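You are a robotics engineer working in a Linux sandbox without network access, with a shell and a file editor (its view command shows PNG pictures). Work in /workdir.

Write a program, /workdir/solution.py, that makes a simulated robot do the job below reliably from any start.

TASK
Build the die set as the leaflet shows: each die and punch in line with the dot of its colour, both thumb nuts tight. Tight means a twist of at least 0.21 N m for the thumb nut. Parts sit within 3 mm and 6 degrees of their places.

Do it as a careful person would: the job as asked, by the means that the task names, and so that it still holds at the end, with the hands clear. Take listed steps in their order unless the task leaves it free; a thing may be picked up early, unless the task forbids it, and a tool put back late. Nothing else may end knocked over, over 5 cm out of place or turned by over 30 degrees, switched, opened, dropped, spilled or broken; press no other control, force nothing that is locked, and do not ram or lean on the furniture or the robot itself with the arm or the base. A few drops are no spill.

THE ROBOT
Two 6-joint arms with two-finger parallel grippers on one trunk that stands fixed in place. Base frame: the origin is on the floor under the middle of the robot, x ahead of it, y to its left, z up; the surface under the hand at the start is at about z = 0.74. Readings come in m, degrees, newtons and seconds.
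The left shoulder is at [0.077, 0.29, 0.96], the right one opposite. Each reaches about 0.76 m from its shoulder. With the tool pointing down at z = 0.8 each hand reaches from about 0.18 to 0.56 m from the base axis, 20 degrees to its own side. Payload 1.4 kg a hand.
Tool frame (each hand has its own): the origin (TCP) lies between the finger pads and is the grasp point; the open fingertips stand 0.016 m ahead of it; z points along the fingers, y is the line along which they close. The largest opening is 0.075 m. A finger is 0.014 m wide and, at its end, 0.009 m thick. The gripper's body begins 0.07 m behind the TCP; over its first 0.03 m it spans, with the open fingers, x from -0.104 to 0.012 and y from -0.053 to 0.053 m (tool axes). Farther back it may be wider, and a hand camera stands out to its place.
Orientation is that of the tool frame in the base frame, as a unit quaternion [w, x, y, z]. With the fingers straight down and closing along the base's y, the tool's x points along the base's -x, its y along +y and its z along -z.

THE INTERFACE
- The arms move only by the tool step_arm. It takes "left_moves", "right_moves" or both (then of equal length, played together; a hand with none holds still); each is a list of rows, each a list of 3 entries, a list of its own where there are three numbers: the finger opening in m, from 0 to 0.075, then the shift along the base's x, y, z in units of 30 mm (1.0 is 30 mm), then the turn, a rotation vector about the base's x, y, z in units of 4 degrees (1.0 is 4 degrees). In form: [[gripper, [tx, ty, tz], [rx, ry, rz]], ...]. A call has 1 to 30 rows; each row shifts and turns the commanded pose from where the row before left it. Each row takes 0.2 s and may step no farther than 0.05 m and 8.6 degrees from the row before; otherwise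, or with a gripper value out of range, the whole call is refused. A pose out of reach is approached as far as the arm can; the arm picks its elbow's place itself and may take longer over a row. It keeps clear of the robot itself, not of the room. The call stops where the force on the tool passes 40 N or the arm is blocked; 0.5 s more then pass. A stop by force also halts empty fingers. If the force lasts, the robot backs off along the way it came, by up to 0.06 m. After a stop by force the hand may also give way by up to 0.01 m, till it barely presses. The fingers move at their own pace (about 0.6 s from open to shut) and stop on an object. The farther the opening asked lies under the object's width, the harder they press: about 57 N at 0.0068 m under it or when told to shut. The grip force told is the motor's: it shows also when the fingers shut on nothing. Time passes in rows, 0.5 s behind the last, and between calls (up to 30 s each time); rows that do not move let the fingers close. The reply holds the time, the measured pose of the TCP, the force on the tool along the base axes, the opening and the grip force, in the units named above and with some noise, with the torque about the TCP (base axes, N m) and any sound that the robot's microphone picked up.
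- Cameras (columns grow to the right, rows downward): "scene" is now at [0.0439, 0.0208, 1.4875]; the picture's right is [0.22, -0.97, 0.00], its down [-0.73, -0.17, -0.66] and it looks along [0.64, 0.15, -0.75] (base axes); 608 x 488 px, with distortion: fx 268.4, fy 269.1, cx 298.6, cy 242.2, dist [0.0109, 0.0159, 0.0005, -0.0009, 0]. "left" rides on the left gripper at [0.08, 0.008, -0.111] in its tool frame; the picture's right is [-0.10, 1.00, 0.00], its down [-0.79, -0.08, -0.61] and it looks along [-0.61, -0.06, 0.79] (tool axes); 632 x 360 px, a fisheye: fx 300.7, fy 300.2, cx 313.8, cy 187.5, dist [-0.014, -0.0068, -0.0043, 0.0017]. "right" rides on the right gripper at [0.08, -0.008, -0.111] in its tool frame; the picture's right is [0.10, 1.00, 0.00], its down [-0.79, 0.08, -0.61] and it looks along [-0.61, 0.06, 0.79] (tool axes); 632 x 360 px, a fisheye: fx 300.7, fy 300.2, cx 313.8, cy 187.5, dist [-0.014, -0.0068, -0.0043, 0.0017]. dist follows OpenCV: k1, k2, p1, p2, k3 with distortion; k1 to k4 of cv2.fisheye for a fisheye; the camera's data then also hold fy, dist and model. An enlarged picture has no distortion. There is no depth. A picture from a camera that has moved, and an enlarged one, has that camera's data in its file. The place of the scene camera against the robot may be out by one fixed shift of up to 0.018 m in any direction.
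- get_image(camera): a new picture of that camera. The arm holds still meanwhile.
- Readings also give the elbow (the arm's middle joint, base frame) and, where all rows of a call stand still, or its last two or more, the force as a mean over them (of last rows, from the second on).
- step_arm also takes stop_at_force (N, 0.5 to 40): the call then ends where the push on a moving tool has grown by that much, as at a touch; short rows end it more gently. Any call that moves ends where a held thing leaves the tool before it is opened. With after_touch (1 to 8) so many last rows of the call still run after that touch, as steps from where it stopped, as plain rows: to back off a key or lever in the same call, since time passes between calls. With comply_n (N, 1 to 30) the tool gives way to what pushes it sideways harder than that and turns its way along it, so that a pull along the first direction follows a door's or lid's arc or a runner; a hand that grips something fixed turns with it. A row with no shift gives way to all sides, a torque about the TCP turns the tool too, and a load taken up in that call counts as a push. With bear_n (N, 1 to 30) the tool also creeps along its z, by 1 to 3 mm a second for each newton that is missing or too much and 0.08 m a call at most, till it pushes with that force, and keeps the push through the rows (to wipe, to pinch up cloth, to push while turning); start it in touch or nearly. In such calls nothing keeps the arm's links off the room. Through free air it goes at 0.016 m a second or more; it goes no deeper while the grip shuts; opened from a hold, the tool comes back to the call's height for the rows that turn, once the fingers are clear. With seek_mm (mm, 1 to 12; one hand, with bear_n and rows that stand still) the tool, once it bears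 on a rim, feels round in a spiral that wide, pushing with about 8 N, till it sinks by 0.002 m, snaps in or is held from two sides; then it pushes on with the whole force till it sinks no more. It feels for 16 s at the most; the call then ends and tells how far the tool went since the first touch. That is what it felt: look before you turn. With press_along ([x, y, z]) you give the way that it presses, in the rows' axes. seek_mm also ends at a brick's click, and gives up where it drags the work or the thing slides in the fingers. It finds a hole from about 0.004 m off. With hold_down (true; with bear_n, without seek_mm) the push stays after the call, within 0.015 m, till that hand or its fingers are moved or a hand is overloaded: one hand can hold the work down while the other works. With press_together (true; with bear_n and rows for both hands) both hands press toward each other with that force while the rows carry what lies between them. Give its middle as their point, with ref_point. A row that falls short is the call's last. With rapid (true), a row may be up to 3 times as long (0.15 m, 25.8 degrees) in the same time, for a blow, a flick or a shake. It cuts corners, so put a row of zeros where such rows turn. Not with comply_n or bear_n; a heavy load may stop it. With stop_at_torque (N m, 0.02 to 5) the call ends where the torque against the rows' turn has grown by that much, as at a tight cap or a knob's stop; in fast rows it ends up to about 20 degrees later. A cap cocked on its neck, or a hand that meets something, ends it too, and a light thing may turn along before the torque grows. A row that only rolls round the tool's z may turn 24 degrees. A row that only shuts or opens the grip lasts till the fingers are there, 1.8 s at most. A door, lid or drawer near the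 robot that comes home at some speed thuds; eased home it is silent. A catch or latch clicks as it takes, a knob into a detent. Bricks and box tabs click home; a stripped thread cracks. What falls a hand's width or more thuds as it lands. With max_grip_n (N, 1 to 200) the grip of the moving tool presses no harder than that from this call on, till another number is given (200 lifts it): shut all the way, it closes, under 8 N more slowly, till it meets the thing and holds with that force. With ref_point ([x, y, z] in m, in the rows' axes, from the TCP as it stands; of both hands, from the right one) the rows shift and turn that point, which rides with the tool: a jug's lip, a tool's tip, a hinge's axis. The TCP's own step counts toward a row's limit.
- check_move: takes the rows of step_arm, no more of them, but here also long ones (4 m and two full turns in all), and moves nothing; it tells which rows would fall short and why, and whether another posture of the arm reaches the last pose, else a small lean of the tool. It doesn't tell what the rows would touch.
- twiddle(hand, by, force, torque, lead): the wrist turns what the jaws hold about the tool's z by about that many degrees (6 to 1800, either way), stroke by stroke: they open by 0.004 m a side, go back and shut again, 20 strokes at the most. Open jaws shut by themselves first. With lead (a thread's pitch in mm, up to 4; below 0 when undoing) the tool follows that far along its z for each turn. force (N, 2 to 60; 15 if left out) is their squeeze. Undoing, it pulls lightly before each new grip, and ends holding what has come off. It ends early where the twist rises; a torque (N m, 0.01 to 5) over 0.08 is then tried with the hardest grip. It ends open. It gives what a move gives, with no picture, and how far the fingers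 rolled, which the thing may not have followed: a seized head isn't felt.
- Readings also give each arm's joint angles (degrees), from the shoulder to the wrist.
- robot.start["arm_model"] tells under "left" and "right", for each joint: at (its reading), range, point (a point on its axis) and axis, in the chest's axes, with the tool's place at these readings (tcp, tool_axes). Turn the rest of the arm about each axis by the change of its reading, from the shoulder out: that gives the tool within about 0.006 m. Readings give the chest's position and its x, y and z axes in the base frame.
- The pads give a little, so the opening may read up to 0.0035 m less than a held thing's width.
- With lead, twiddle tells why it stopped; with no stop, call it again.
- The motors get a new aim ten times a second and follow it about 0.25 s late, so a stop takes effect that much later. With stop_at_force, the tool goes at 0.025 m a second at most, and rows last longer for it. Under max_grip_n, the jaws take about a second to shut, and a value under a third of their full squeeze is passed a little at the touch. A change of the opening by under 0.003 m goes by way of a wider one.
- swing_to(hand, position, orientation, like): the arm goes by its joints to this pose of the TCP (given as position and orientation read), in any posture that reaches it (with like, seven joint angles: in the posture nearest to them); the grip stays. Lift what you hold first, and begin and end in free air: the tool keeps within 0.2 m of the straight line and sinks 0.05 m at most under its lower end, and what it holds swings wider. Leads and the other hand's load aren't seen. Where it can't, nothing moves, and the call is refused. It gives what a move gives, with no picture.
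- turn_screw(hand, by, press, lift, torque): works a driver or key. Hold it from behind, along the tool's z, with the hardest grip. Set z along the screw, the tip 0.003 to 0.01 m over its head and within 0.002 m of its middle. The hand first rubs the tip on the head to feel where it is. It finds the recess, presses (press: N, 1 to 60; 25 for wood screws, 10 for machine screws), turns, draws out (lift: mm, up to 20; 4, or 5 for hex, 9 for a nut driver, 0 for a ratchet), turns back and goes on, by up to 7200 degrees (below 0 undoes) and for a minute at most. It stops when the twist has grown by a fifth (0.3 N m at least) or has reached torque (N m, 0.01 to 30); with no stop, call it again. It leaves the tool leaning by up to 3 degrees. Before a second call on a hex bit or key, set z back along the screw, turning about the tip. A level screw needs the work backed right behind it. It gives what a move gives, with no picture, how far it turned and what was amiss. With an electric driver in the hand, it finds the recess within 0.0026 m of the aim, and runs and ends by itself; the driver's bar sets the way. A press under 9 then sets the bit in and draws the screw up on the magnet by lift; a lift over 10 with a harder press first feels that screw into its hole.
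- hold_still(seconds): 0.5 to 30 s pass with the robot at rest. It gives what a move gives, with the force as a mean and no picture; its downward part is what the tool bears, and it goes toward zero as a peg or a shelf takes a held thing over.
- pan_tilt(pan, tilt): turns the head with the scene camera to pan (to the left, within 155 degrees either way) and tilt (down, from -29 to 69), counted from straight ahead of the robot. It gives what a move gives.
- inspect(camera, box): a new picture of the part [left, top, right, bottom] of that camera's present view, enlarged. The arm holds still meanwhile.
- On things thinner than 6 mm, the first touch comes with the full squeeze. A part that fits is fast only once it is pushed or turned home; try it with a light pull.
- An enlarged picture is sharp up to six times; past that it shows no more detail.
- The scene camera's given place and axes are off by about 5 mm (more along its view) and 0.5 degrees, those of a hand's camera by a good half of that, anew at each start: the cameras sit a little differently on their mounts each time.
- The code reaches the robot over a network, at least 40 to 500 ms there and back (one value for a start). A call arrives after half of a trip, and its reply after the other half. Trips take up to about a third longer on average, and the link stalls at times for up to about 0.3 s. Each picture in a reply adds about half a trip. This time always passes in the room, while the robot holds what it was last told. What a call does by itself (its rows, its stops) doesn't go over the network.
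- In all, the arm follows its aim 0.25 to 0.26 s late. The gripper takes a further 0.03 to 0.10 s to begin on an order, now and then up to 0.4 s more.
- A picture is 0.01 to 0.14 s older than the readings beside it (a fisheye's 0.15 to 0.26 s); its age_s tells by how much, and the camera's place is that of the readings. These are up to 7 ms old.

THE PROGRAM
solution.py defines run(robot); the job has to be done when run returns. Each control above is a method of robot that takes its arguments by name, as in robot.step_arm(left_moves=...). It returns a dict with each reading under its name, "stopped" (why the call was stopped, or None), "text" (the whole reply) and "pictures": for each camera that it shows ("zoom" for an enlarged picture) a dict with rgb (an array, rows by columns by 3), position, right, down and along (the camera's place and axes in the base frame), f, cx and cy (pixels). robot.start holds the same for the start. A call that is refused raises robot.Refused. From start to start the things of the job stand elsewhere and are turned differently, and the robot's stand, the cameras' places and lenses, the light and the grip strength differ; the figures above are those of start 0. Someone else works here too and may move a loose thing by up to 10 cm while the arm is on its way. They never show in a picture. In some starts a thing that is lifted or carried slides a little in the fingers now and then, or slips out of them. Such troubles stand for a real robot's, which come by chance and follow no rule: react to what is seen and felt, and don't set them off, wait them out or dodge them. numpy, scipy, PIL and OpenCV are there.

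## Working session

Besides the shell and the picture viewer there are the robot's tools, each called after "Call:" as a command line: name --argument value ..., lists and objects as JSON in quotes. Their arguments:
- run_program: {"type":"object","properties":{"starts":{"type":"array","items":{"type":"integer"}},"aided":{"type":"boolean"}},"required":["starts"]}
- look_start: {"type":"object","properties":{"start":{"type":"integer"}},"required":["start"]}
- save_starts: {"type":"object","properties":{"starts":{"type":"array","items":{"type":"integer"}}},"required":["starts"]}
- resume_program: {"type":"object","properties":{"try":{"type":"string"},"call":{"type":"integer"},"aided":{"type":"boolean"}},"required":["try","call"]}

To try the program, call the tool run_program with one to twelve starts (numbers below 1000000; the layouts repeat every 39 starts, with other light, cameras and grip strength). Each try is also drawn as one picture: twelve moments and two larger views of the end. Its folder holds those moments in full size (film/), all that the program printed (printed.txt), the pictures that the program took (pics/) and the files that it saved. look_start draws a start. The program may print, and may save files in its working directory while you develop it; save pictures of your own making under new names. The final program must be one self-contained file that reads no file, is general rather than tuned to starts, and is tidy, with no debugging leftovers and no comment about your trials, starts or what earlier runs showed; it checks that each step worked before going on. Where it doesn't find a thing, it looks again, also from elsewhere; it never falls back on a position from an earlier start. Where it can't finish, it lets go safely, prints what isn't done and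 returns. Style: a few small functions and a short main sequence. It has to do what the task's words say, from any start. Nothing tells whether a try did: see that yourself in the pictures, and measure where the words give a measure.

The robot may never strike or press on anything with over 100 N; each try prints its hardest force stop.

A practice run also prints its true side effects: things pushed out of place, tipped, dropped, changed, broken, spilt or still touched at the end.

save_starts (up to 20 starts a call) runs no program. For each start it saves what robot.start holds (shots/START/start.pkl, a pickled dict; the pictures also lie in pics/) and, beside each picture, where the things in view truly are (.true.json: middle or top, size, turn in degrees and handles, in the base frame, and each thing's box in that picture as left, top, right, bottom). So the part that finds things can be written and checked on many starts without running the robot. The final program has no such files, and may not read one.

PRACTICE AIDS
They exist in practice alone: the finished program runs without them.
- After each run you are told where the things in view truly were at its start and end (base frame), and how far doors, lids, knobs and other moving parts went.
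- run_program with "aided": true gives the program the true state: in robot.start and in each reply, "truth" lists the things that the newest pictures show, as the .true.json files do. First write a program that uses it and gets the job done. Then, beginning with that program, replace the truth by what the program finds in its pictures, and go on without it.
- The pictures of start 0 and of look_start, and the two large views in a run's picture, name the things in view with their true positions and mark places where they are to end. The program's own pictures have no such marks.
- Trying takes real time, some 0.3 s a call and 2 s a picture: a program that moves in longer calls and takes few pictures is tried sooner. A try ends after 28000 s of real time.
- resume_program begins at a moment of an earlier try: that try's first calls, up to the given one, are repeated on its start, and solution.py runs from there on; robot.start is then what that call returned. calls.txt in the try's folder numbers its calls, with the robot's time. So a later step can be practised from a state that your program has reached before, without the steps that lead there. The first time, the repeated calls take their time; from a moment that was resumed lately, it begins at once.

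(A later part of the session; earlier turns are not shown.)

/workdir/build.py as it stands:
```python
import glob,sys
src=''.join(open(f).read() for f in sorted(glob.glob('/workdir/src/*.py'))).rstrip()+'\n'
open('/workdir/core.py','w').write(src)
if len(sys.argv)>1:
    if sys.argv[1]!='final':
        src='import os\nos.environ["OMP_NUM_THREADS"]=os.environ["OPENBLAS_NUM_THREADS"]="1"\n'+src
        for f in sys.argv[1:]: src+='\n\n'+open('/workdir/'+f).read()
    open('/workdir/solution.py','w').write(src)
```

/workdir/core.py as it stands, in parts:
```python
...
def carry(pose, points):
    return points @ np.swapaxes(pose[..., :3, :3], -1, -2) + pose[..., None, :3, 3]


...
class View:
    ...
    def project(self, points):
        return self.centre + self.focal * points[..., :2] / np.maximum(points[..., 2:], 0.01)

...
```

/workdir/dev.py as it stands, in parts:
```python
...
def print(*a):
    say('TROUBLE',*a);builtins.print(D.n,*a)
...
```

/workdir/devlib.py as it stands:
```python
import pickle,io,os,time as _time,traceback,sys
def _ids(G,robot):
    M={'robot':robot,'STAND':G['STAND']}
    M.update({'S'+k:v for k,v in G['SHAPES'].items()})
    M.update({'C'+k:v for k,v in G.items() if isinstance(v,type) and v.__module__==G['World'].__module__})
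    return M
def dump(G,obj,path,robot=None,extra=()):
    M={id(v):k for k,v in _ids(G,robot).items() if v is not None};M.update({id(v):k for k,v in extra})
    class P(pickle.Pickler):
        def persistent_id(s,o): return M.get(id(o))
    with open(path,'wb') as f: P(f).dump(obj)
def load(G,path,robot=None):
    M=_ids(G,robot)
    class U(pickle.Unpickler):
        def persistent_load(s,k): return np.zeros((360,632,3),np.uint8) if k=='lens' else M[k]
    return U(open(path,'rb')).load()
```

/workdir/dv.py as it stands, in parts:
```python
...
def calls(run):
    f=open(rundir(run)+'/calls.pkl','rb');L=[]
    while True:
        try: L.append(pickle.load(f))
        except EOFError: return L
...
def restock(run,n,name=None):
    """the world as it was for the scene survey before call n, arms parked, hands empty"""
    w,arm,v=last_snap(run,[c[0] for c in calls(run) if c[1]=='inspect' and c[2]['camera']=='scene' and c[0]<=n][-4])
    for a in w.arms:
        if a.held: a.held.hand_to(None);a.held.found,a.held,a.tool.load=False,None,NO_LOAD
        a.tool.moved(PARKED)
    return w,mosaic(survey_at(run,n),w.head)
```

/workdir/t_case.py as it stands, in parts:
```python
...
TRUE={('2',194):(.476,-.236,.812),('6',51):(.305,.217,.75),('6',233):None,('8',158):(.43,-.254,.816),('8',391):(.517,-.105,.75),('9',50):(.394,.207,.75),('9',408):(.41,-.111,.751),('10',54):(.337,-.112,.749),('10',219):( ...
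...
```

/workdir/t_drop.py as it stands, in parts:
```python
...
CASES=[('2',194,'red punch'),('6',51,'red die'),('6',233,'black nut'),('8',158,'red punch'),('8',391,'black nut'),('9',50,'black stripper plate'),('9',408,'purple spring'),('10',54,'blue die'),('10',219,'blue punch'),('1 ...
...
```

```bash
cd /workdir && cat src/50_world*; cat t_drop.py t_case.py; cat x8.py
```

```text
# ---------------------------------------------------------------- the bench and what is on it

COLOURS = ("green", "red", "yellow", "blue")
KIT = ([("base", "silver"), ("holder", "silver"), ("punch plate", "silver"), ("stripper plate", "black"),
        ("top plate", "orange")] + list(product(("die", "punch"), COLOURS))
       + 2 * [("spacer", "bronze"), ("spring", "purple"), ("nut", "black")])
STAND = box((-200, 168), (-430, 430), (860, 892))
FURNITURE = [box(xs, (-1200, 1200), zs) for xs, zs in (  # about the bench's middle: its top, the wall, the window sill
    ((-225, 600), (-30, 0)), ((230, 600), (0, 700)), ((160, 600), (211, 261)))]
GOOD_FIT, FIRM_FIT, SURE_FIT = 0.45, 0.58, 0.62
NO_SLACK = np.zeros((6, 1))
Rest = namedtuple("Rest", "parent local spread")


def is_plate(thing):
    return thing.kind.endswith("plate")


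def is_flat(thing):
    return is_plate(thing) or thing.kind in ("base", "holder")


def is_over(flat, point):
    return (np.abs(carry(inv(flat.pose), point[None])[0, :2]) < flat.shape.solids[0].corners[:, :2].max(0)).all()


def on_floor(shape, attitude, z):
    """The attitude, raised or lowered till the shape rests at the height z."""
    return shift(z=z - carry(attitude, shape.corners)[:, Z].min()) @ attitude


class World:
    def __init__(self):
        self.belief, self.arms = Belief(), []
        self.kit = [Thing(self.belief, kind, paint) for kind, paint in KIT]
        self.base, self.holder = self.kit[:2]
        self.leaflet, self.rack = Thing(self.belief, "leaflet", "bench"), Thing(self.belief, "rack")
        self.head, self.bench, self.bench_half = Frame(self.belief), Frame(self.belief), None
        self.seat_rows = {"die": 0, "punch": 0}

    def things(self):
        return [thing for thing in self.kit + [self.leaflet, self.rack] if thing.found]

    def parts(self, kind, paint=None):
        return [thing for thing in self.kit if thing.kind == kind and paint in (None, thing.paint)]

    def solids(self, but):
        """(solid, pose) pairs for the furniture and all things but one."""
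        poses = [([STAND], np.eye(4)), (FURNITURE, self.bench.pose)][:1 + (self.bench_half is not None)]
        poses += [(thing.shape.solids, thing.pose) for thing in self.things() if thing is not but]
        return [(solid, pose) for solids, pose in poses for solid in solids]

    def bodies(self, origin, but):
        """The planes of all that can block the sight, in the frame of the origin."""
        hands = [(solid, pose) for arm in self.arms for pose in [arm.tool.pose] for solid in arm.blinds()]
        return [solid.planes @ inv(pose) @ origin for solid, pose in self.solids(but) + hands]

    def fit(self, view, thing, bodies=None, slack=NO_SLACK, wider=1):
        guess, jacobian = thing.seen_from(view.camera)
        added = jacobian[:, thing.slot] @ slack
        doubt = wider ** 2 * jacobian @ self.belief.cov @ jacobian.T + added @ added.T
        held = isinstance(thing.parent, Tool)
        return Fitter(view, thing.shape, None if held else thing.paint, guess, doubt,
                      bodies or self.bodies(view.camera.pose, thing)).run(0.5 if bodies else 0.3)

    def accept(self, view, thing, fit):
        self.belief.learn(thing.seen_from(view.camera)[1], fit.information, fit.pull)

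    def observe(self, view, thing, slack=NO_SLACK):
        """Corrects the belief by the thing's edges; tells whether it was seen. It may have moved by the slack."""
        fit = self.fit(view, thing)
        if fit.score < 0.68:
            moved = self.fit(view, thing, slack=slack, wider=2)
            if moved.score > max(fit.score + 0.12, GOOD_FIT + 0.05):
                fit = moved
                thing.loosen(slack)
        seen = fit.score > FIRM_FIT or (
            fit.score > GOOD_FIT and norm(gap(fit.pose, thing.seen_from(view.camera)[0])[:3]) < 3 * MM)
        if seen:
            self.accept(view, thing, fit)
        return seen

    def set_bench(self, view):
        """Finds the bench as the largest patch of its colour."""
        mask = cv2.morphologyEx(view.mask("bench"), cv2.MORPH_OPEN, np.ones((3, 3)))
        if mask.mean() < 0.02:
            raise Trouble("the bench is not in sight")
        middle, (length, depth), yaw = footprint(view.on_level(max(contours(mask), key=cv2.contourArea), BENCH_Z))
        self.bench.put(None, shift(*middle, BENCH_Z) @ turn(Z, yaw % np.pi - np.pi / 2), np.zeros(6))
        self.anchor(self.bench, view.camera)
        self.bench_half = np.array([depth, length]) / 2

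    def find_leaflet(self, view):
        """The leaflet stands where its border has the bench's colour outside, but not inside."""
        x, y, yaw = np.meshgrid(np.arange(-60, 61, 8), np.arange(-140, 141, 8), np.arange(-12, 13, 2))
        poses = (shift(x * MM, y * MM) @ turn(Z, yaw * DEG)).reshape(-1, 4, 4)
        seen = inv(view.camera.pose) @ self.bench.pose @ poses
        outside, inside = (view.share("bench", carry(seen, leaflet_border(margin))) for margin in (7, -7))
        self.leaflet.put(self.bench, poses[(outside - inside).argmax()], sigmas([5, 6, 0], [0, 0, 1.2]))
        self.leaflet.found = True
        self.observe(view, self.leaflet)

    def on_bench(self, points, margin=0.0):
        return (np.abs(carry(inv(self.bench.pose), points)[..., :2]) < self.bench_half - margin).all(-1)

    def patches(self, view, thing):
        """Outlines of what has the thing's paint and is not explained by something else."""
        mask, to_camera = view.mask(thing.paint).copy(), inv(view.camera.pose)

        def outline(pose, corners):
            return cv2.convexHull(view.project(carry(to_camera @ pose, corners)).astype(np.int32))

        pixels = np.mgrid[:view.size[0]:4, :view.size[1]:4].T
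        over_bench = np.any([self.on_bench(view.on_level(pixels.reshape(-1, 2), BENCH_Z + z), 2 * MM)
                             for z in (0, 40 * MM)], axis=0)
        mask &= cv2.resize(over_bench.reshape(pixels.shape[:2]).astype(np.uint8), view.size)
        for other in self.things():
            inside = cv2.fillConvexPoly(np.zeros_like(mask), outline(other.pose, other.shape.solids[0].corners), 1)
            if other is self.leaflet or other.paint == thing.paint or cv2.mean(mask, inside)[0] > 0.3:
                mask[inside > 0] = 0
        cv2.drawContours(mask, contours(cv2.morphologyEx(mask, cv2.MORPH_CLOSE, np.ones((3, 3)))), -1, 1, cv2.FILLED)
        brush = 17 if is_flat(thing) else 13 if thing.paint == "black" else 3
        return contours(cv2.morphologyEx(mask, cv2.MORPH_OPEN, cv2.getStructuringElement(cv2.MORPH_ELLIPSE, [brush] * 2)))

    def flat_rests(self, view, thing, patch, level):
        def resting_at(z):
            middle, _, yaw = footprint(view.on_level(patch, z + thing.shape.solids[0].corners[:, Z].max()))
            return shift(*middle, z) @ turn(Z, yaw)

        low, high = resting_at(BENCH_Z), resting_at(BENCH_Z + RAIL_TOP * MM)
        if not is_plate(thing):
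            return [Rest(None, low @ turn(Z, flip), sigmas([10, 10, 0], [0, 0, 4])) for flip in (0, np.pi) if level]
        x, y, _ = np.abs(carry(inv(self.rack.pose) @ high, thing.shape.skin)).T / MM
        poses = [high if ((np.abs(x - 50) < 6) & (y < 105)).any() else low] if self.rack.found else [high, low]
        spread = sigmas([8, 8, 0.2], [0.1, 0.1, 4]) if level else sigmas([8, 8, 3], [7, 4, 4])
        return [Rest(None, pose, spread) for pose in poses]

    def round_rests(self, view, thing, patch, upright):
        spot = cv2.convexHull(patch)[:, 0]
        spot = np.array([cv2.minEnclosingCircle(spot)[0]])
        painted = thing.shape.solids[0].corners.mean(0)[None]
        if upright and thing.kind in ("die", "punch") and self.holder.found:
            for x, y in HOLDER_SEATS:
                seat = shift(x * MM, y * MM, HOLDER_TOP * MM - thing.shape.drums[0].foot * MM)
                head = carry(self.holder.pose @ seat, painted)
                if norm(view.on_level(spot, head[0, Z]) - head) < 10 * MM:
                    yield Rest(self.holder, seat, sigmas([0.5, 0.5, 0.3], [0.5, 0.5, 0]))
        attitudes = [np.eye(4)] if upright else [turn(X, np.pi)] * (thing.kind != "punch") + [
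            turn(Z, yaw) @ turn(Y, np.pi / 2) for yaw in np.arange(12) * np.pi / 6]
        flats = [other for other in self.things() if is_flat(other)]
        for attitude, floor in product(attitudes, [None] + flats):
            level = carry(floor.pose, floor.shape.solids[0].corners)[:, Z].max() if floor else BENCH_Z
            pose = on_floor(thing.shape, attitude, level)
            head = carry(pose, painted)[0]
            pose = shift(*view.on_level(spot, head[Z])[0] - head) @ pose
            below = [flat for flat in flats if is_over(flat, pose[:3, 3])]
            if (floor in below) if floor else not {self.base, self.holder} & set(below):
                lying = abs(attitude[Z, Z]) < 0.5
                yield Rest(None, pose, sigmas([3, 3, 1], [3, 3, 10]) if lying else sigmas([3, 3, 0], 0))

    def best_rest(self, view, thing, rests):
        """Of (patch, rest) pairs, the rest whose edges fit the view best."""
        best, bodies = (NO_FIT, None), self.bodies(view.camera.pose, thing)
        for patch, rest in rests:
            thing.put(*rest)
            corners = view.project(carry(thing.seen_from(view.camera)[0], thing.shape.solids[0].corners))
            share = cv2.contourArea(patch) / cv2.contourArea(cv2.convexHull(corners.astype(np.float32)))
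            if 0.25 < share < 2.2 and self.on_bench(thing.pose[None, :3, 3], 20 * MM * is_flat(thing)):
                self.anchor(thing, view.camera)
                fit = self.fit(view, thing, bodies)
                fit = fit._replace(score=fit.score - 0.15 * max(0.0, abs(np.log(share)) - 0.2))
                best = max(best, (fit, rest), key=lambda pair: pair[0].score)
        return best

    def anchor(self, thing, camera):
        """Lets a thing that was placed by a picture share the errors of that picture's camera."""
        if thing.parent is None:
            pose, drift = camera.locate()
            ray = thing.local[:3, 3] - pose[:3, 3]
            along_level = np.diag([1.0, 1, 1, 0, 0, 1])
            along_level[:3, Z] -= ray / ray[Z]
            change = np.eye(Belief.SIZE)
            change[thing.slot] += along_level @ lever(ray) @ drift
            self.belief.cov = change @ self.belief.cov @ change.T

    def search(self, view, thing):
        """Looks for the thing all over the view, however it lies; tells whether it was seen."""
        former, was_found = Rest(thing.parent, thing.seen_from(thing.parent)[0], sigmas(2, 1)), thing.found
        thing.found = False
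        patches, rests = self.patches(view, thing), self.flat_rests if is_flat(thing) else self.round_rests
        fit, rest = self.best_rest(view, thing, [(p, r) for p in patches for r in rests(view, thing, p, True)])
        if fit.score < SURE_FIT or is_plate(thing):
            tipped = self.best_rest(view, thing, [(p, r) for p in patches for r in rests(view, thing, p, False)])
            if tipped[0].score > max(fit.score + 0.08, GOOD_FIT if is_plate(thing) else FIRM_FIT):
                fit, rest = tipped
        if thing.goal:
            home = Rest(thing.goal.frame, thing.goal.pose, sigmas([0.5, 0.5, 2], 0.5))
            thing.put(*home)
            at_home = self.fit(view, thing, self.bodies(view.camera.pose, thing))
            if at_home.score > max(fit.score - 0.05, FIRM_FIT):
                fit, rest = at_home, home
        seen = fit.score > GOOD_FIT
        thing.put(*rest if seen else former)
        thing.found = seen or was_found
        if seen:
            self.anchor(thing, view.camera)
            self.accept(view, thing, fit)
            if thing.parent is self.holder:
                self.seat_rows[thing.kind] = thing.local[Y, 3]
        return seen

    def find_rack(self, view):
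        """The rack is looked for under the stripper plate; it tells how high the plates lie."""
        pose = self.parts("stripper plate")[0].pose
        self.rack.put(None, shift(*pose[:2, 3], BENCH_Z) @ turn(Z, heading(pose)), sigmas([5, 10, 0], [0, 0, 2]))
        self.anchor(self.rack, view.camera)
        self.rack.found = self.observe(view, self.rack)
        for plate in filter(is_plate, self.kit):
            self.search(view, plate)

    def read_dots(self, view):
        """The colours of the base's dots, along its x."""
        base = self.base.seen_from(view.camera)[0]
        shares = {(colour, x): view.share(colour, carry(base, ring(3, BASE_TOP, x, DOT_ROW)[0]))
                  for colour, x in product(COLOURS, STATIONS)}
        order = max(permutations(COLOURS), key=lambda colours: sum(map(shares.get, zip(colours, STATIONS))))
        if sorted(map(shares.get, zip(order, STATIONS)))[1] < 0.3:
            raise Trouble("the dots on the base cannot be read")
        return dict(zip(order, STATIONS))


def contours(mask):
    return [patch[:, 0] for patch in cv2.findContours(mask, cv2.RETR_EXTERNAL, cv2.CHAIN_APPROX_NONE)[0]]


def footprint(points):
    """The middle, the long and the short side, and the long side's heading of the rectangle round the points."""
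    middle, sides, angle = cv2.minAreaRect(points[:, :2].astype(np.float32))
    return middle, sorted(sides, reverse=True), (angle + 90 * (sides[0] < sides[1])) * DEG


def mosaic(pictures, camera, focal=1000):
    """Joins enlarged pictures that were taken from one place."""
    spans = np.array([[(corner - np.array([p["cx"], p["cy"]])) * focal / p["f"]
                       for corner in (0, np.array(p["rgb"].shape[1::-1]) - 1)] for p in pictures])
    centre = -np.floor(spans[:, 0].min(0))
    rgb = np.full((*np.ceil(spans[:, 1].max(0) + centre).astype(int)[::-1], 3), UNPAINTED, np.uint8)
    for picture, (start, _) in zip(pictures, spans):
        cv2.warpAffine(picture["rgb"], np.c_[np.eye(2) * focal / picture["f"], start + centre], rgb.shape[1::-1], rgb,
                       cv2.INTER_LINEAR, cv2.BORDER_TRANSPARENT)
    return View(rgb, focal, centre, camera)

from dv import *
import re
np.set_printoptions(precision=0)
CASES=[('2',194,'red punch'),('6',51,'red die'),('6',233,'black nut'),('8',158,'red punch'),('8',391,'black nut'),('9',50,'black stripper plate'),('9',408,'purple spring'),('10',54,'blue die'),('10',219,'blue punch'),('15',50,'black stripper plate'),('15',457,'purple spring')]
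if __name__=='__main__':
  ims=[]
  for s,n,name in CASES:
    run='035_start'+s;L=[l for l in open(rundir(run)+'/dev.log') if l[:4].strip().isdigit() and n-6<=int(l[:4])<=n and 'search '+name in l]
    C=calls(run);T=[a for c in C if n-30<=c[0]<=n for a in c[3].get('truth') or [] if a['name']==name.replace('black nut','thumb nut')][-2:]
    print(s,n,re.sub(' +',' ',L[-1][12:-1]) if L else None,'TRUE',[(a['centre'],a['tilt']) for a in T][-2 if name[-3:] in('nut','ing') else -1:])
from t_drop import *
TRUE={('2',194):(.476,-.236,.812),('6',51):(.305,.217,.75),('6',233):None,('8',158):(.43,-.254,.816),('8',391):(.517,-.105,.75),('9',50):(.394,.207,.75),('9',408):(.41,-.111,.751),('10',54):(.337,-.112,.749),('10',219):(.337,-.179,.746),('15',50):(.358,.28,.744),('15',457):(.417,-.024,.751)}
def case(s,n,name):
    w,v=restock('035_start'+s,n);t=[t for t in w.kit if str(t)==name and t.goal and not t.fitted][0]
    t.mishaps=1
    for o in w.kit:
        if not o.fitted and not(o is t and w.search(v,o)): o.found and w.observe(v,o,np.diag(sigmas([4,4,0],[0,0,3]))) or w.search(v,o)
    return w,v,t
def rep(m): h=m.grasp;return f'{m.cost:.1f} {m.arm.name} tilt {np.degrees(np.arcsin(-h[2,0])):.0f} roll {np.degrees(np.arcsin(h[2,1])):.0f} -> {m.goal.frame} L{lean(m.goal.pose)/DEG:.0f}'
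if __name__=='__main__':
  ims=[]
  for s,n,name in CASES[int(sys.argv[1])::int(sys.argv[2])]:
    w,v,t=case(s,n,name);c=carry(t.pose,np.array([[0,0,t.shape.height/2]]))[0];T=TRUE[s,n]
    out=f'{s}:{n} {name} found {t.found} score {w.fit(v,t).score:.2f} err {(c-T)*1000 if T else c*1000} L{lean(t.pose)/DEG:.0f}'
    if t.found:
        S=w.solids(t);t0=time.time();out+=' picks '+str([[round(float(Picks(a,t,t.pose,S,e).best().cost),1) for a in w.arms] for e in range(2)])
        try: out+=' '+rep(next_move(w,t,t.goal))
        except Trouble: out+=' NO PLAN'
        out+=f' {time.time()-t0:.0f}s'
    print(out,flush=True)
D.fuse=None
_send=Arm.send
def send(arm,poses,**stops):
    if D.fuse is not None and arm.held and len(poses)>2:
        if D.fuse<len(poses)-1:
            k=D.fuse;D.fuse=None
            _send(arm,list(poses[:k+1]));arm.opening=min(arm.width+12*MM,FULL_OPENING);_send(arm,list(poses[k+1:k+2]));_send(arm,[arm.aim])
            say('DROP',arm.held,arm.held.pose[:3,3]/MM);builtins.print(D.n,'DROP',arm.held,(arm.held.pose[:3,3]/MM).round());arm.grip(0.0);raise Trouble('test drop')
        D.fuse-=len(poses)
    return _send(arm,poses,**stops)
Arm.send=send
@guarded
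def run(robot):
    s=int(os.getcwd().split('start')[-1]);rng=np.random.default_rng(s+SEED);rob,w,st=begin(robot)
    if st is None:
        dots=survey(rob,w)
        for arm in w.arms[::-1]: get_bearings(arm)
        st=dict(dots=dots)
    D.dots=dots=st['dots']
    def goal(x,z,e,d): return Goal(w.base,shift(x*MM,0,z*MM),e*MM,d*MM)
    c=COLOURS[rng.integers(4)];punch=w.parts('punch',COLOURS[rng.integers(4)])[0]
    seat=punch.goal or Goal(w.holder,punch.local,51*MM,4*MM)
    jobs=[(w.parts('die',c)[0],goal(dots[c],12,12,3)),(w.parts('spacer')[0],goal(63,24,104,45)),(punch,seat),(w.parts('nut')[0],goal(-63,119.5,8.5,3))] if s%2==0 else \
         [(w.parts('stripper plate')[0],goal(0,24,104,45)),(w.parts('spring')[0],goal(63,32,96,30)),(punch,seat),(w.parts('spring')[1],goal(-63,32,96,30))]
    for t,g in jobs:
        if t.fitted: continue
        try:
            checkpoint(dots=dots);D.fuse=int(rng.integers(0,30))
            if t is punch:
                t.goal=g;m=cheapest(Picks(a,t,t.pose,w.solids(t)).best() for a in w.arms)
                try: pick(m.arm,t,m.grasp);m.arm.rise(20*MM);D.fuse=min(D.fuse or 0,2) ;overlook(m.arm,(w.holder.pose[:3,3]+w.base.pose[:3,3])/2,120);D.fuse=0;m.arm.rise(30*MM)
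                except Trouble as e: print(e)
                _install(rob,w,t,g,in_order=False)
            else: _install(rob,w,t,g)
            builtins.print(D.n,'OK',t)
        except Trouble as e: builtins.print(D.n,'FAILED',t,e);t.fitted=True;stand_clear(w)
    stand_clear(w)
SEED=0
```

```bash
cd /workdir && python build.py && (timeout 550 python t_case.py 0 2 > tmp/c0.txt 2>&1 & timeout 550 python t_case.py 1 2 > tmp/c1.txt 2>&1; wait); cat tmp/c0.txt tmp/c1.txt; cat dv.py | head -90
```

```text
2:194 red punch found False score 0.00 err [ 34. -77.  33.] L0
6:233 black nut found False score -0.00 err [ 352. -313.  778.] L0
8:391 black nut found False score 0.13 err [-72.  11.  81.] L2
9:408 purple spring found True score 0.57 err [-6.  0. -2.] L93 picks [[inf, inf], [inf, inf]] NO PLAN 0s
10:219 blue punch found False score -0.00 err [129. -17.  96.] L0
15:457 purple spring found False score -0.00 err [-184.   42.   34.] L0
6:51 red die found True score 0.69 err [ 1.  2. -1.] L90 picks [[inf, inf], [inf, inf]] NO PLAN 0s
8:158 red punch found True score 0.58 err [ 53. -22. -70.] L93 picks [[inf, inf], [inf, inf]] NO PLAN 0s
9:50 black stripper plate found True score 0.80 err [ 105. -429.   -6.] L0 picks [[inf, inf], [inf, inf]] NO PLAN 5s
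10:54 blue die found True score 0.67 err [-4.  4.  2.] L81 picks [[inf, inf], [inf, inf]] NO PLAN 0s
15:50 black stripper plate found True score 0.75 err [-9. -1.  0.] L0 picks [[inf, inf], [inf, inf]] NO PLAN 3s
from core import *
import pickle,time,glob,sys
np.set_printoptions(precision=3,suppress=True,linewidth=200)
def dots(im,uv,col,r=8):
    for u in uv:
        if np.all(np.abs(u)<1e4): cv2.circle(im,tuple(np.round(u*16).astype(int)),r,col,-1,cv2.LINE_AA,4)
def overlay(world,view,things=None,im=None,scale=1):
    if im is None: im=cv2.resize(view.rgb[...,::-1],None,fx=scale,fy=scale,interpolation=cv2.INTER_CUBIC)
    for t in things or world.things():
        F=Fitter(view,t.shape,t.paint,t.seen_from(view.camera)[0],np.zeros((6,6)),world.bodies(view.camera.pose,t))
        if len(F.points): dots(im,(F.linearise(np.zeros(6))[0]+.5)*scale-.5,(0,0,255) if t.paint not in('red','orange') else (255,255,0))
    return im
def offsets(world,view,t,span=3):
    """per edge: mean offset in mm (outward for rings) and held share, at the believed pose"""
    T=t.seen_from(view.camera)[0];F=Fitter(view,t.shape,t.paint,T,np.zeros((6,6)),world.bodies(view.camera.pose,t))
    if len(F.points)<5: return {}
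    P,_,N=t.shape.outline(inv(T)[:3,3]);N=N[F.visible(T,P)]
    px,n,J=F.linearise(np.zeros(6));tg,s=view.edges_near(px,n,span);o=((tg-px)*n).sum(1)
    out=np.cross(F.tangents,[0,0,1.]);flank=norm(out,axis=1)<.5;out[flank]=F.points[flank]*[1,1,0]
    for k in np.unique(N):
        m=N==k
        if np.ptp(F.tangents[m],axis=0).max()<1e-6 and not flank[m][0]: out[m]*=np.sign(out[m][0]@F.points[m][0])
    out/=norm(out,axis=1,keepdims=True)+1e-9;g=(J[:,:3]*(out@T[:3,:3].T)).sum(1)/1000
    return {int(k):(np.median((o/g)[(N==k)&(s>3)]),((N==k)&(s>3)).sum()/(N==k).sum(),np.median(np.abs(o/g-np.median((o/g)[(N==k)&(s>3)]))[(N==k)&(s>3)])) for k in np.unique(N) if ((N==k)&(s>3)).sum()>2}
def survey_log(run):
    L=pickle.load(open(run+'/log.pkl','rb'))
    Zs=[r['pictures']['zoom'] for n,k,r in L if n=='inspect' and k['camera']=='scene']
    p=[r['pictures']['scene'] for n,k,r in L if n=='get_image'][0]
    K=np.array([[p['f'],0,p['cx']],[0,p['fy'],p['cy']],[0,0,1]]);K2=K.copy();K2[1,1]=p['f']
    w=World();w.head.put(None,camera_pose(p),sigmas(10,.5))
    v0=View(cv2.undistort(p['rgb'],K,np.array(p['dist']),None,K2),p['f'],(p['cx'],p['cy']),w.head);w.set_bench(v0)
    v=mosaic(Zs,w.head);w.find_leaflet(v)
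    return w,v,v0,L
exec(open('/workdir/devlib.py').read())
import core as _core
def rundir(r): return sorted(glob.glob(f'/workdir/runs/{r}*'),key=len)[0]
def at(run,n):
    """world, arm and view just before the picture of call n was used"""
    d=rundir(run);w,name,f,c=load(vars(_core),f'{d}/snap/{n:04d}.pkl');arm=[a for a in w.arms if a.name==name][0]
    p=picfile(run,n) if os.path.isdir(d+'/pics') else None
    for a in w.arms: vars(a.tool).setdefault('load',NO_LOAD)
    for t in w.kit: vars(t).setdefault('goal',None)
    return w,arm,View(cv2.imread(p)[...,::-1].copy() if p else np.zeros((632,632,3),np.uint8),f,c,arm.camera)
def calls(run):
    f=open(rundir(run)+'/calls.pkl','rb');L=[]
    while True:
        try: L.append(pickle.load(f))
        except EOFError: return L
def sheet(run,ns,out='tmp/a.png',cols=3,size=500,raw=False,after=True):
    ims=[]
    for n in ns:
        w,arm,v=at(run,n)
        if after and not raw:
            for t in sorted(w.things(),key=lambda t:t is not arm.held): w.observe(v,t)
        im=v.rgb[...,::-1].copy() if raw else overlay(w,v)
        im=cv2.resize(im,(size,size),interpolation=cv2.INTER_AREA)[::-1,::-1].copy();cv2.putText(im,str(n),(5,20),0,.6,(255,255,255),2);ims.append(im)
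    while len(ims)%cols: ims.append(0*ims[0])
    cv2.imwrite(out,np.vstack([np.hstack(ims[i:i+cols]) for i in range(0,len(ims),cols)]))
def picfile(run,n):
    ns=[c[0] for c in calls(run) if c[1]=='inspect'];P=sorted(glob.glob(rundir(run)+'/pics/*_zoom.png'),key=lambda p:int(p.split('/')[-1].split('_')[0]))
    return P[ns.index(n)+len(P)-len(ns)] if len(P)>=len(ns) else P[ns.index(n)]
class _R:
    def __init__(s,st): s.start=st
def true_world(s):
    import os
    f=f'/workdir/tmp/w{s}.pkl'
    if os.path.exists(f):
        w=load(vars(_core),f)
        for t in w.kit: vars(t).setdefault('goal',None);vars(t).setdefault('tight',False)
        return w
    w,v,v0,L=survey_log(f'/workdir/runs/008_start{s}');T=L[0][2]['truth']
    for t in w.kit: w.search(v,t)
    w.find_rack(v);w.arms=[Arm(_R(L[0][2]),w,h) for h in SIDES]
    for t in w.kit:
        m=[0,0,t.shape.height/2];c=carry(t.pose,np.array([m]))[0]
        M=[np.array(a['centre']) for a in T if a['name']==str(t) or t.kind=='base' and 'base' in a['name']]
        if M:
            e=min(M,key=lambda e:norm(e-c))
            if norm(e-c)<.04:
                for k in(X,Y): t.pin(None,[m],k,e[k],.001)
    for a in w.arms: a.robot=None;a.lens=None
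    dump(vars(_core),w,f);return w
def nearest(w,arm,k=3):
    S=w.solids(arm.held);names={id(so):f'{x}#{i}' for x in w.things() for i,so in enumerate(x.shape.solids)};names.update({id(so):n for so,n in zip(FURNITURE+[STAND],['top','wall','sill','stand'])})
    R=[(arm.room(arm.tool.q[None],[x])[0]/MM,names[id(x[0])]) for x in S];return [(round(a,1),b) for a,b in sorted(R)[:k]]
import json,os
def pic(f):
    d=json.load(open(f[:-4]+'.json'));d['rgb']=cv2.imread(f)[...,::-1].copy();return d
def scene_surveys(run):
    """the scene zooms of a run, by picture file"""
```

```bash
cd /workdir && cat src/40_vision*
```

```text
# ---------------------------------------------------------------- fitting shapes to pictures

BENCH_RGB, UNPAINTED = np.array([85, 125, 110]), (200, 0, 140)
PAINTS = {  # ranges of hue, saturation and brightness, with the bench balanced to BENCH_RGB
    "bench": ((140, 180), (0.2, 0.45), (0.15, 1)),
    "green": ((105, 148), (0.27, 1), (0.15, 1)),
    "red": ((-25, 11), (0.28, 1), (0.15, 1)),
    "yellow": ((36, 65), (0.3, 1), (0.3, 1)),
    "blue": ((205, 238), (0.42, 1), (0.2, 1)),
    "purple": ((243, 300), (0.25, 1), (0.08, 1)),
    "orange": ((10, 33), (0.6, 1), (0.25, 1)),
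    "bronze": ((12, 95), (0.25, 1), (0.05, 1)),
    "black": ((180, 300), (0, 0.6), (0, 0.45)),
    "silver": ((185, 300), (0, 0.45), (0.25, 1)),
}
Fit = namedtuple("Fit", "score whims pose information pull")
NO_FIT = Fit(0.0, None, None, None, None)


def best_fit(fits):
    return max(fits, key=lambda fit: fit.score)


def camera_pose(picture):
    sides = np.array([picture["right"], picture["down"], picture["along"]]).T
    return make_pose(picture["position"], Rotation.from_matrix(sides))


def hidden(points, eye, bodies):
    """Which points cannot be seen from the eye; each body is given by its planes."""
    planes = np.array(bodies)
    at_eye = planes[..., :3] @ eye + planes[..., 3] + 0.3 * MM
    slope = np.tensordot(points - eye, planes[..., :3], (1, 2))
    crossing = -at_eye / np.where(slope == 0, 1e-12, slope)
    enters = np.where(slope < 0, crossing, 0).max(2)
    leaves = np.where(slope < 0, 1, crossing).min(2)
    return (enters < np.minimum(leaves, 1)).any(1)


def window_mean(images, numbers, pixels, reach):
    """The mean of the windows round these pixels, each cut from its own half-size image."""
    total = np.zeros((2 * reach + 1, 2 * reach + 1), np.float32)
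    for number, (u, v) in zip(numbers, (pixels / 2 - reach).round().astype(int).tolist()):
        top, left = max(-v, 0), max(-u, 0)
        window = images[number][v + top:max(v + len(total), 0), u + left:max(u + len(total), 0)]
        total[top:top + window.shape[0], left:left + window.shape[1]] += window
    return total / len(pixels)


class View:
    """A picture without distortion, and the frame of its camera."""

    def __init__(self, rgb, focal, centre, camera):
        self.rgb, self.focal, self.centre, self.camera = rgb, focal, np.array(centre), camera
        self.size, self.masks = np.array(rgb.shape[1::-1]), {}
        self.image = cv2.GaussianBlur(255 * (rgb.astype(np.float32) / 255) ** 0.75, (0, 0), 0.7)

    def project(self, points):
        return self.centre + self.focal * points[..., :2] / np.maximum(points[..., 2:], 0.01)

    def on_level(self, pixels, z):
        """Where the rays through these pixels meet the height z."""
        pose = self.camera.pose
        rays = np.c_[(pixels - self.centre) / self.focal, np.ones(len(pixels))] @ pose[:3, :3].T
        return pose[:3, 3] + rays * (z - pose[Z, 3]) / rays[:, 2:]

    def shows(self, points, bodies):
        pixels = self.project(points)
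        return ((pixels > 3) & (pixels < self.size - 4)).all(1) & ~hidden(points, np.zeros(3), bodies)

    @cached_property
    def hsv(self):
        smooth = cv2.GaussianBlur(self.rgb.astype(np.float32) / 255, (0, 0), 0.8)
        hue, saturation, value = cv2.split(cv2.cvtColor(smooth, cv2.COLOR_RGB2HSV))
        bench = (np.abs(hue - 160) < 22) & (np.abs(saturation - 0.32) < 0.12) & (value > 0.2)
        if bench.mean() > 0.03:
            gain = BENCH_RGB / 255 / np.median(smooth[bench][::7], axis=0)
            smooth *= gain / gain.mean() * np.clip(gain.mean(), 0.7, 1.3)
        return cv2.split(cv2.cvtColor(np.minimum(smooth, 1), cv2.COLOR_RGB2HSV))

    def mask(self, paint):
        if paint not in self.masks:
            ((low, high), saturations, values), (hue, saturation, value) = PAINTS[paint], self.hsv
            fits = ((hue >= low) & (hue <= high)) | (hue >= low + 360)
            if saturations[0] == 0:
                fits |= saturation < 0.14
            for channel, (least, most) in ((saturation, saturations), (value, values)):
                fits &= (channel >= least) & (channel <= most)
            self.masks[paint] = fits.astype(np.uint8)
        return self.masks[paint]

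    def share(self, paint, points):
        """The share of these points, or of each set of them, that is seen on that paint."""
        pixels = np.clip(self.project(points).round().astype(int), 0, self.size - 1)
        return self.mask(paint)[pixels[..., 1], pixels[..., 0]].mean(-1)

    @cached_property
    def ridges(self):
        """At half size and for eight directions, how near each pixel is to an edge across it."""
        small = cv2.resize(self.image, None, fx=0.5, fy=0.5, interpolation=cv2.INTER_AREA)
        dx, dy = (cv2.Sobel(small, cv2.CV_32F, *order) / 8 for order in ((1, 0), (0, 1)))
        across = [norm(dx * float(np.cos(a)) + dy * float(np.sin(a)), axis=2) for a in np.arange(8) * np.pi / 8]
        maps = []
        for k in range(8):
            strength = np.maximum(across[k] - across[k - 4], 0)
            near = cv2.GaussianBlur(cv2.dilate(strength / (strength + 6), np.ones((3, 3))), (0, 0), 1)
            maps.append(near - 0.7 * cv2.blur(near, (21, 21)))
        return maps

    def edges_near(self, pixels, normals, reach):
        """For each pixel, the place and strength of the likeliest edge along its normal."""
        steps = np.arange(-reach - 1, reach + 1.1, 0.5)
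        probes = pixels[:, None] + steps[:, None] * normals[:, None]
        tangents = normals[:, None, ::-1] * [1, -1]
        profile = sum(cv2.remap(self.image, (probes + aside * tangents).astype(np.float32), None, cv2.INTER_LINEAR,
                                borderMode=cv2.BORDER_REPLICATE) for aside in (-1, 0, 1)) / 3
        slope, steps = norm(profile[:, 2:] - profile[:, :-2], axis=2), steps[2:-2]
        before, here, after = slope[:, :-2], slope[:, 1:-1], slope[:, 2:]
        worth = np.sqrt(here) * (here >= before) * (here >= after) * np.exp(-0.7 * (steps / reach) ** 2)
        best = np.arange(len(pixels)), worth.argmax(1)
        bend = np.minimum(before[best] - 2 * here[best] + after[best], -1e-6)
        offsets = steps[best[1]] + np.clip(0.25 * (before[best] - after[best]) / bend, -0.5, 0.5)
        return pixels + offsets[:, None] * normals, here[best] * (worth[best] > 0)


def as_view(picture, camera):
    return View(picture["rgb"], picture["f"], (picture["cx"], picture["cy"]), camera)


class Fitter:
    """Fits a shape to a view. Poses are in the camera's frame: the guess, nudged by root @ whims."""
    EDGE_SLACK, SHARP = 0.15 * MM, 3.0

    def __init__(self, view, shape, paint, guess, doubt, bodies):
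        self.view, self.shape, self.paint, self.guess, self.bodies = view, shape, paint, guess, bodies
        spreads, ways = np.linalg.eigh(doubt)
        self.root = ways * np.sqrt(np.maximum(spreads, 0))
        self.choose_edges(np.zeros(6))

    def pose(self, whims):
        return nudge(self.guess, self.root @ whims)

    def visible(self, pose, points):
        own = [solid.planes @ inv(pose) + [0, 0, 0, self.shape.bevel] for solid in self.shape.solids]
        return self.view.shows(carry(pose, points), self.bodies + own)

    def choose_edges(self, whims):
        pose = self.pose(whims)
        points, tangents, numbers = self.shape.outline(inv(pose)[:3, 3])
        shown = self.visible(pose, points)
        self.points, self.tangents = points[shown], tangents[shown]
        self.members = numbers[shown, None] == np.unique(numbers[shown])
        return len(self.points) >= 12

    def linearise(self, whims):
        """The edge points' pixels and normals, and how far a twist moves them along these."""
        pose = self.pose(whims)
        points = carry(pose, self.points)
        pixels = self.view.project(points)
        along = self.view.project(points + 0.1 * MM * self.tangents @ pose[:3, :3].T) - pixels
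        normals = along[:, ::-1] * [1, -1] / (norm(along, axis=1, keepdims=True) + 1e-12)
        depth = points[:, 2:]
        push = self.view.focal / depth * np.c_[normals, -(normals * points[:, :2]).sum(1, keepdims=True) / depth]
        return pixels, normals, np.c_[push, np.cross(points - pose[:3, 3], push)]

    def solve(self, whims, targets, trust, scale):
        """Robust steps that draw the edge points to their targets; each edge may be a little off as a whole."""
        slack = 0.15 + self.EDGE_SLACK * self.view.focal / self.guess[Z, 3]
        share = self.members @ np.minimum(1, 10 / self.members.sum(0))
        unknowns = np.r_[whims, np.zeros(self.members.shape[1])]
        for step in range(4):
            pixels, normals, jacobian = self.linearise(unknowns[:6])
            design = np.c_[jacobian @ self.root, slack * self.members]
            misses = ((targets - pixels) * normals).sum(1) - design[:, 6:] @ unknowns[6:]
            weights = trust * share / (1 + (misses / (scale * (2 if step == 0 else 1))) ** 2) / scale ** 2
            normal = design.T @ (design * weights[:, None]) + np.eye(len(unknowns))
            change = np.linalg.solve(normal, design.T @ (weights * misses) - unknowns)
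            unknowns, misses = unknowns + change, misses - design @ change
        full = np.c_[jacobian, design[:, 6:]]
        inner = full.T @ (full * weights[:, None])
        information = inner[:6, :6] - inner[:6, 6:] @ np.linalg.solve(normal[6:, 6:], inner[6:, :6])
        seen = np.c_[jacobian, design[:, 6:]].T @ (weights * (misses + design @ unknowns))
        pull = seen[:6] - inner[:6, 6:] @ np.linalg.solve(normal[6:, 6:], seen[6:])
        return unknowns, misses, information, pull

    def refine(self, whims, reach, paint_wanted):
        noise = 0.3 + 0.04 * MM * self.view.focal / self.guess[Z, 3]
        for step, span in enumerate(np.geomspace(reach, 2 + 2 * noise, 5)):
            if step in (0, 3) and not self.choose_edges(whims):
                return NO_FIT
            targets, strengths = self.view.edges_near(*self.linearise(whims)[:2], span)
            trust = strengths ** 2 / (strengths ** 2 + (1.5 * self.SHARP) ** 2)
            scale = noise if step == 4 else max(noise, span / 4)
            unknowns, misses, information, pull = self.solve(whims, targets, trust, scale)
            whims = unknowns[:6]
        held, pose = (strengths > self.SHARP) & (np.abs(misses) < 1.6 * noise), self.pose(whims)
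        _, cells, crowds = np.unique((targets / 3).astype(int) @ [1, 10000], return_inverse=True, return_counts=True)
        score = np.average(held, weights=1 / crowds[cells]) - 0.004 * whims @ whims - 0.02 * np.mean(unknowns[6:] ** 2)
        return Fit(score * min(1.0, self.paint_share(pose) / paint_wanted), whims, pose, information, pull)

    def painted(self, pose):
        return self.shape.painted[self.visible(pose, self.shape.painted) & bool(self.paint)]

    def paint_share(self, pose):
        points = self.painted(pose)
        return self.view.share(self.paint, carry(pose, points)) if len(points) else 1.0

    def votes(self, whims, reach, painted):
        """How well the outline matches for each shift of it, in steps of two pixels."""
        pixels, normals, _ = self.linearise(whims)
        ways = np.round(np.arctan2(normals[:, 1], normals[:, 0]) * 8 / np.pi).astype(int) % 8
        votes = window_mean(self.view.ridges, ways, pixels, reach)
        if len(painted):
            spots = self.view.project(carry(self.pose(whims), painted))
            votes += 0.4 * window_mean([self.view.mask(self.paint)[::2, ::2]], [0] * len(spots), spots, reach)
        return pixels, votes

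    def starts(self, slides, count):
        """The likeliest poses when the guess may be far off; slides maps whims to the shift in the picture."""
        reach = int(min(1.7 * norm(slides, 2), 90)) + 2
        steps = np.moveaxis(np.mgrid[-reach:reach + 1, -reach:reach + 1][::-1], 0, -1) * 2.0
        penalty = 0.006 * (steps @ inv(slides @ slides.T + 4 * np.eye(2)) * steps).sum(2)
        unslide = np.eye(6) - np.linalg.pinv(slides) @ slides
        found, painted = [], self.painted(self.guess)
        for whims in np.r_[np.zeros((1, 6)), np.random.default_rng(0).normal(size=(count, 6)) * 1.2] @ unslide:
            pixels, votes = self.votes(whims, reach, painted)
            votes = votes - penalty - 0.003 * whims @ whims
            best = np.unravel_index(votes.argmax(), votes.shape)
            found.append((votes[best], whims + np.linalg.pinv(slides) @ steps[best], pixels + steps[best]))
        found.sort(key=lambda entry: -entry[0])
        return [self.solve(whims, targets, 1.0, 3.0)[0][:6] for _, whims, targets in found[:1 + min(count // 8, 2)]]

    def run(self, paint_wanted=0.5):
        """The best fit; it scores less where a smaller share than is wanted shows the paint."""
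        if len(self.points) < 12:
            return NO_FIT
        _, normals, jacobian = self.linearise(np.zeros(6))
        moves = jacobian @ self.root
        spread = np.sqrt((moves ** 2).sum(1).mean())
        starts = [np.zeros(6)]
        if spread > 2:
            slides = np.linalg.solve(normals.T @ normals + 0.1 * np.eye(2), normals.T @ moves)
            warp = np.sqrt(((moves - normals @ slides) ** 2).sum(1).mean())
            starts = self.starts(slides, int(min(warp ** 2, 50)))
        best = best_fit(self.refine(whims, np.clip(3 + 2 * spread, 4, 7), paint_wanted) for whims in starts)
        for reach in (24, 16, 10):
            if 0.3 < best.score < 0.7 and spread > reach / 2:
                best = best_fit([best, self.refine(best.whims, reach, paint_wanted)])
        return best
```

```bash
cd /workdir && sed -n 90,140p dv.py; cat > t_cv.py <<'E'
from t_case import *
ims=[]
for s,n,name in CASES:
    w,v=restock('035_start'+s,n);T=TRUE[s,n]
    if T is None:
        C=calls('035_start'+s);T=[a['centre'] for c in C if n-30<=c[0]<=n for a in c[3].get('truth') or [] if a['name']=='thumb nut'][-2:];print(T);T=T[0]
    u=v.project(carry(inv(v.camera.pose),np.array([T])))[0].astype(int)
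    im=cv2.copyMakeBorder(v.rgb[...,::-1],200,200,200,200,0)[u[1]+200-90:u[1]+200+90,u[0]+200-90:u[0]+200+90]
    im=cv2.resize(im,(360,360),interpolation=cv2.INTER_CUBIC);cv2.putText(im,f'{s}:{n} {name}',(5,20),0,.6,(255,255,255),2);ims.append(im)
ims.append(0*ims[0]);cv2.imwrite('tmp/a.png',np.vstack([np.hstack(ims[i:i+4]) for i in range(0,12,4)]))
E
python t_cv.py
```

```text
    """the scene zooms of a run, by picture file"""
    P=sorted(glob.glob(rundir(run)+'/pics/*_zoom.png'),key=lambda p:int(p.split('/')[-1].split('_')[0]))
    return [p for p in P if json.load(open(p[:-4]+'.json'))['position'][2]>1.4]
def resurvey(run):
    P=list(map(pic,scene_surveys(run)[:5]));w=World();w.head.put(None,camera_pose(P[0]),sigmas(10,.5));w.set_bench(as_view(P[0],w.head))
    v=mosaic(P[1:],w.head);w.find_leaflet(v);return w,v
def shot_truth(s):
    T={}
    for f in glob.glob(f'/workdir/shots/{s%39}/pics/*.true.json'):
        for t in json.load(open(f))['things']: T[t['name']+str(t['centre'])]=t
    return list(T.values())
def survey_at(run,n):
    """the scene mosaic's pictures taken last before call n"""
    ns=[c[0] for c in calls(run) if c[1]=='inspect' and c[2]['camera']=='scene' and c[0]<=n][-4:]
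    return [pic(picfile(run,k)) for k in ns]
def last_snap(run,n):
    S=sorted(int(f[-8:-4]) for f in glob.glob(rundir(run)+'/snap/[0-9]*.pkl'));return at(run,max(s for s in S if s<=n))
def restock(run,n,name=None):
    """the world as it was for the scene survey before call n, arms parked, hands empty"""
    w,arm,v=last_snap(run,[c[0] for c in calls(run) if c[1]=='inspect' and c[2]['camera']=='scene' and c[0]<=n][-4])
    for a in w.arms:
        if a.held: a.held.hand_to(None);a.held.found,a.held,a.tool.load=False,None,NO_LOAD
        a.tool.moved(PARKED)
    return w,mosaic(survey_at(run,n),w.head)
[]Traceback (most recent call last):
  File "/workdir/t_cv.py", line 6, in <module>
    C=calls('035_start'+s);T=[a['centre'] for c in C if n-30<=c[0]<=n for a in c[3].get('truth') or [] if a['name']=='thumb nut'][-2:];print(T);T=T[0]
                                                                                                                                                  ~^^^
IndexError: list index out of range
```

View /workdir/tmp/a.png

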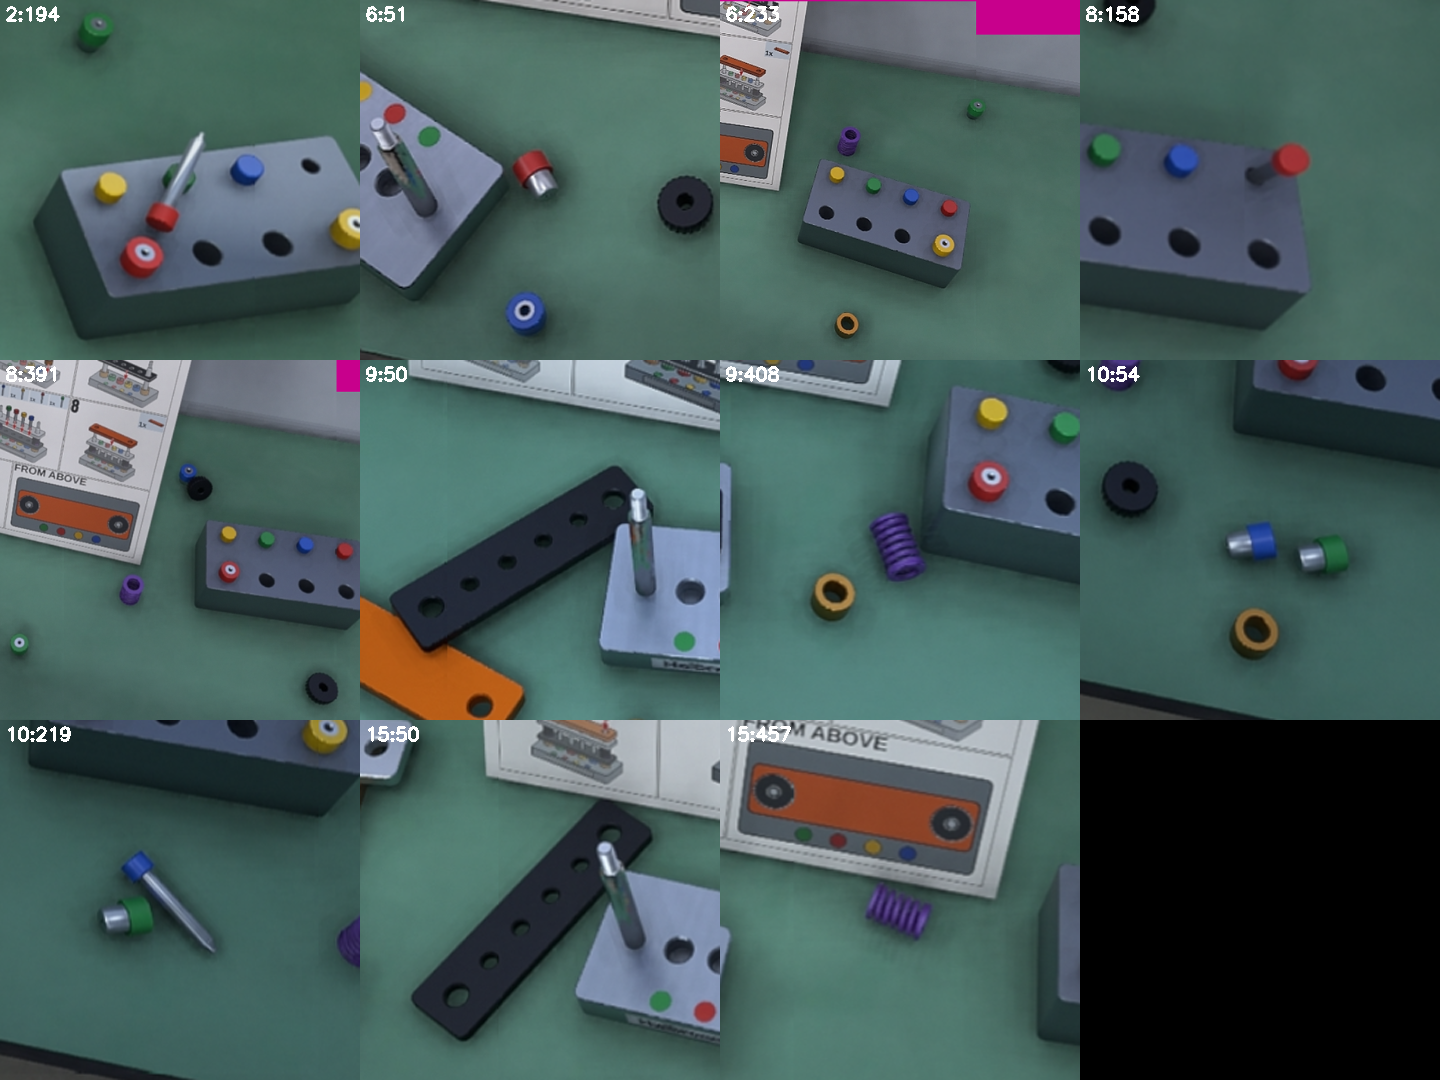

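```bash
cd /workdir && cat t_slide.py; for r in 032 033 034; do python t_slide.py $r 2>&1 | cut -c1-150 | head -20; done
```

```text
import re,glob,sys,numpy as np
for f in sorted(glob.glob(f'runs/{sys.argv[1]}_*/dev.log')):
    held=None;out=[]
    for l in open(f):
        if ' PICK ' in l: name=re.search(r'PICK (.*?) (left|right)',l)[1];held=None
        if re.search(r'grip 0.0',l): held=name
        elif ' grip ' in l: held=None
        m=held and re.search(r'see '+held+r' ([\d./]+) d \[(.*?)\]',l)
        if m:
            d=np.array(m[2].split(),float)
            if np.linalg.norm(d[:3])>3 or np.linalg.norm(d[3:])>4: out.append(f'{l.split()[0]} {held} {np.linalg.norm(d[:3]):.0f}mm {np.linalg.norm(d[3:]):.0f}deg')
    if out: print(f[5:-8],' | '.join(out))
032_start15 462 blue punch 5mm 4deg | 471 blue punch 5mm 6deg
032_start16 321 black stripper plate 1mm 5deg
032_start17 224 bronze spacer 1mm 5deg | 260 bronze spacer 1mm 7deg
032_start19 187 bronze spacer 1mm 7deg
032_start2 548 blue punch 3mm 3deg
032_start6 220 bronze spacer 1mm 5deg | 384 silver punch plate 3mm 1deg | 441 red punch 3mm 2deg
033_start0 414 silver punch plate 1mm 4deg | 488 red punch 3mm 3deg
033_start1 362 red punch 4mm 4deg | 372 red punch 5mm 5deg
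033_start14 383 silver punch plate 1mm 7deg | 507 blue punch 4mm 2deg | 517 blue punch 4mm 4deg
033_start19 341 silver punch plate 1mm 8deg | 343 silver punch plate 4mm 4deg | 449 yellow punch 3mm 4deg
033_start3 460 orange top plate 1mm 6deg
033_start4 446 silver punch plate 1mm 7deg
033_start5 121 green die 1mm 5deg
033_start7 491 orange top plate 1mm 10deg
034_start10 354 silver punch plate 1mm 7deg
034_start11 318 purple spring 4mm 16deg | 527 yellow punch 4mm 3deg
034_start12 89 yellow die 2mm 4deg | 99 yellow die 2mm 4deg | 172 blue die 8mm 2deg | 400 silver punch plate 1mm 7deg | 402 silver punch plate 3mm 5de
034_start13 38 red die 2mm 5deg | 84 yellow die 0mm 5deg | 413 silver punch plate 1mm 6deg
034_start18 348 silver punch plate 1mm 7deg | 375 green punch 3mm 2deg | 472 blue punch 7mm 6deg | 564 black nut 1mm 5deg
034_start5 432 silver punch plate 1mm 6deg | 531 red punch 4mm 4deg | 560 yellow punch 3mm 2deg
034_start8 141 blue die 4mm 3deg | 363 silver punch plate 1mm 6deg | 511 blue punch 2mm 4deg
```

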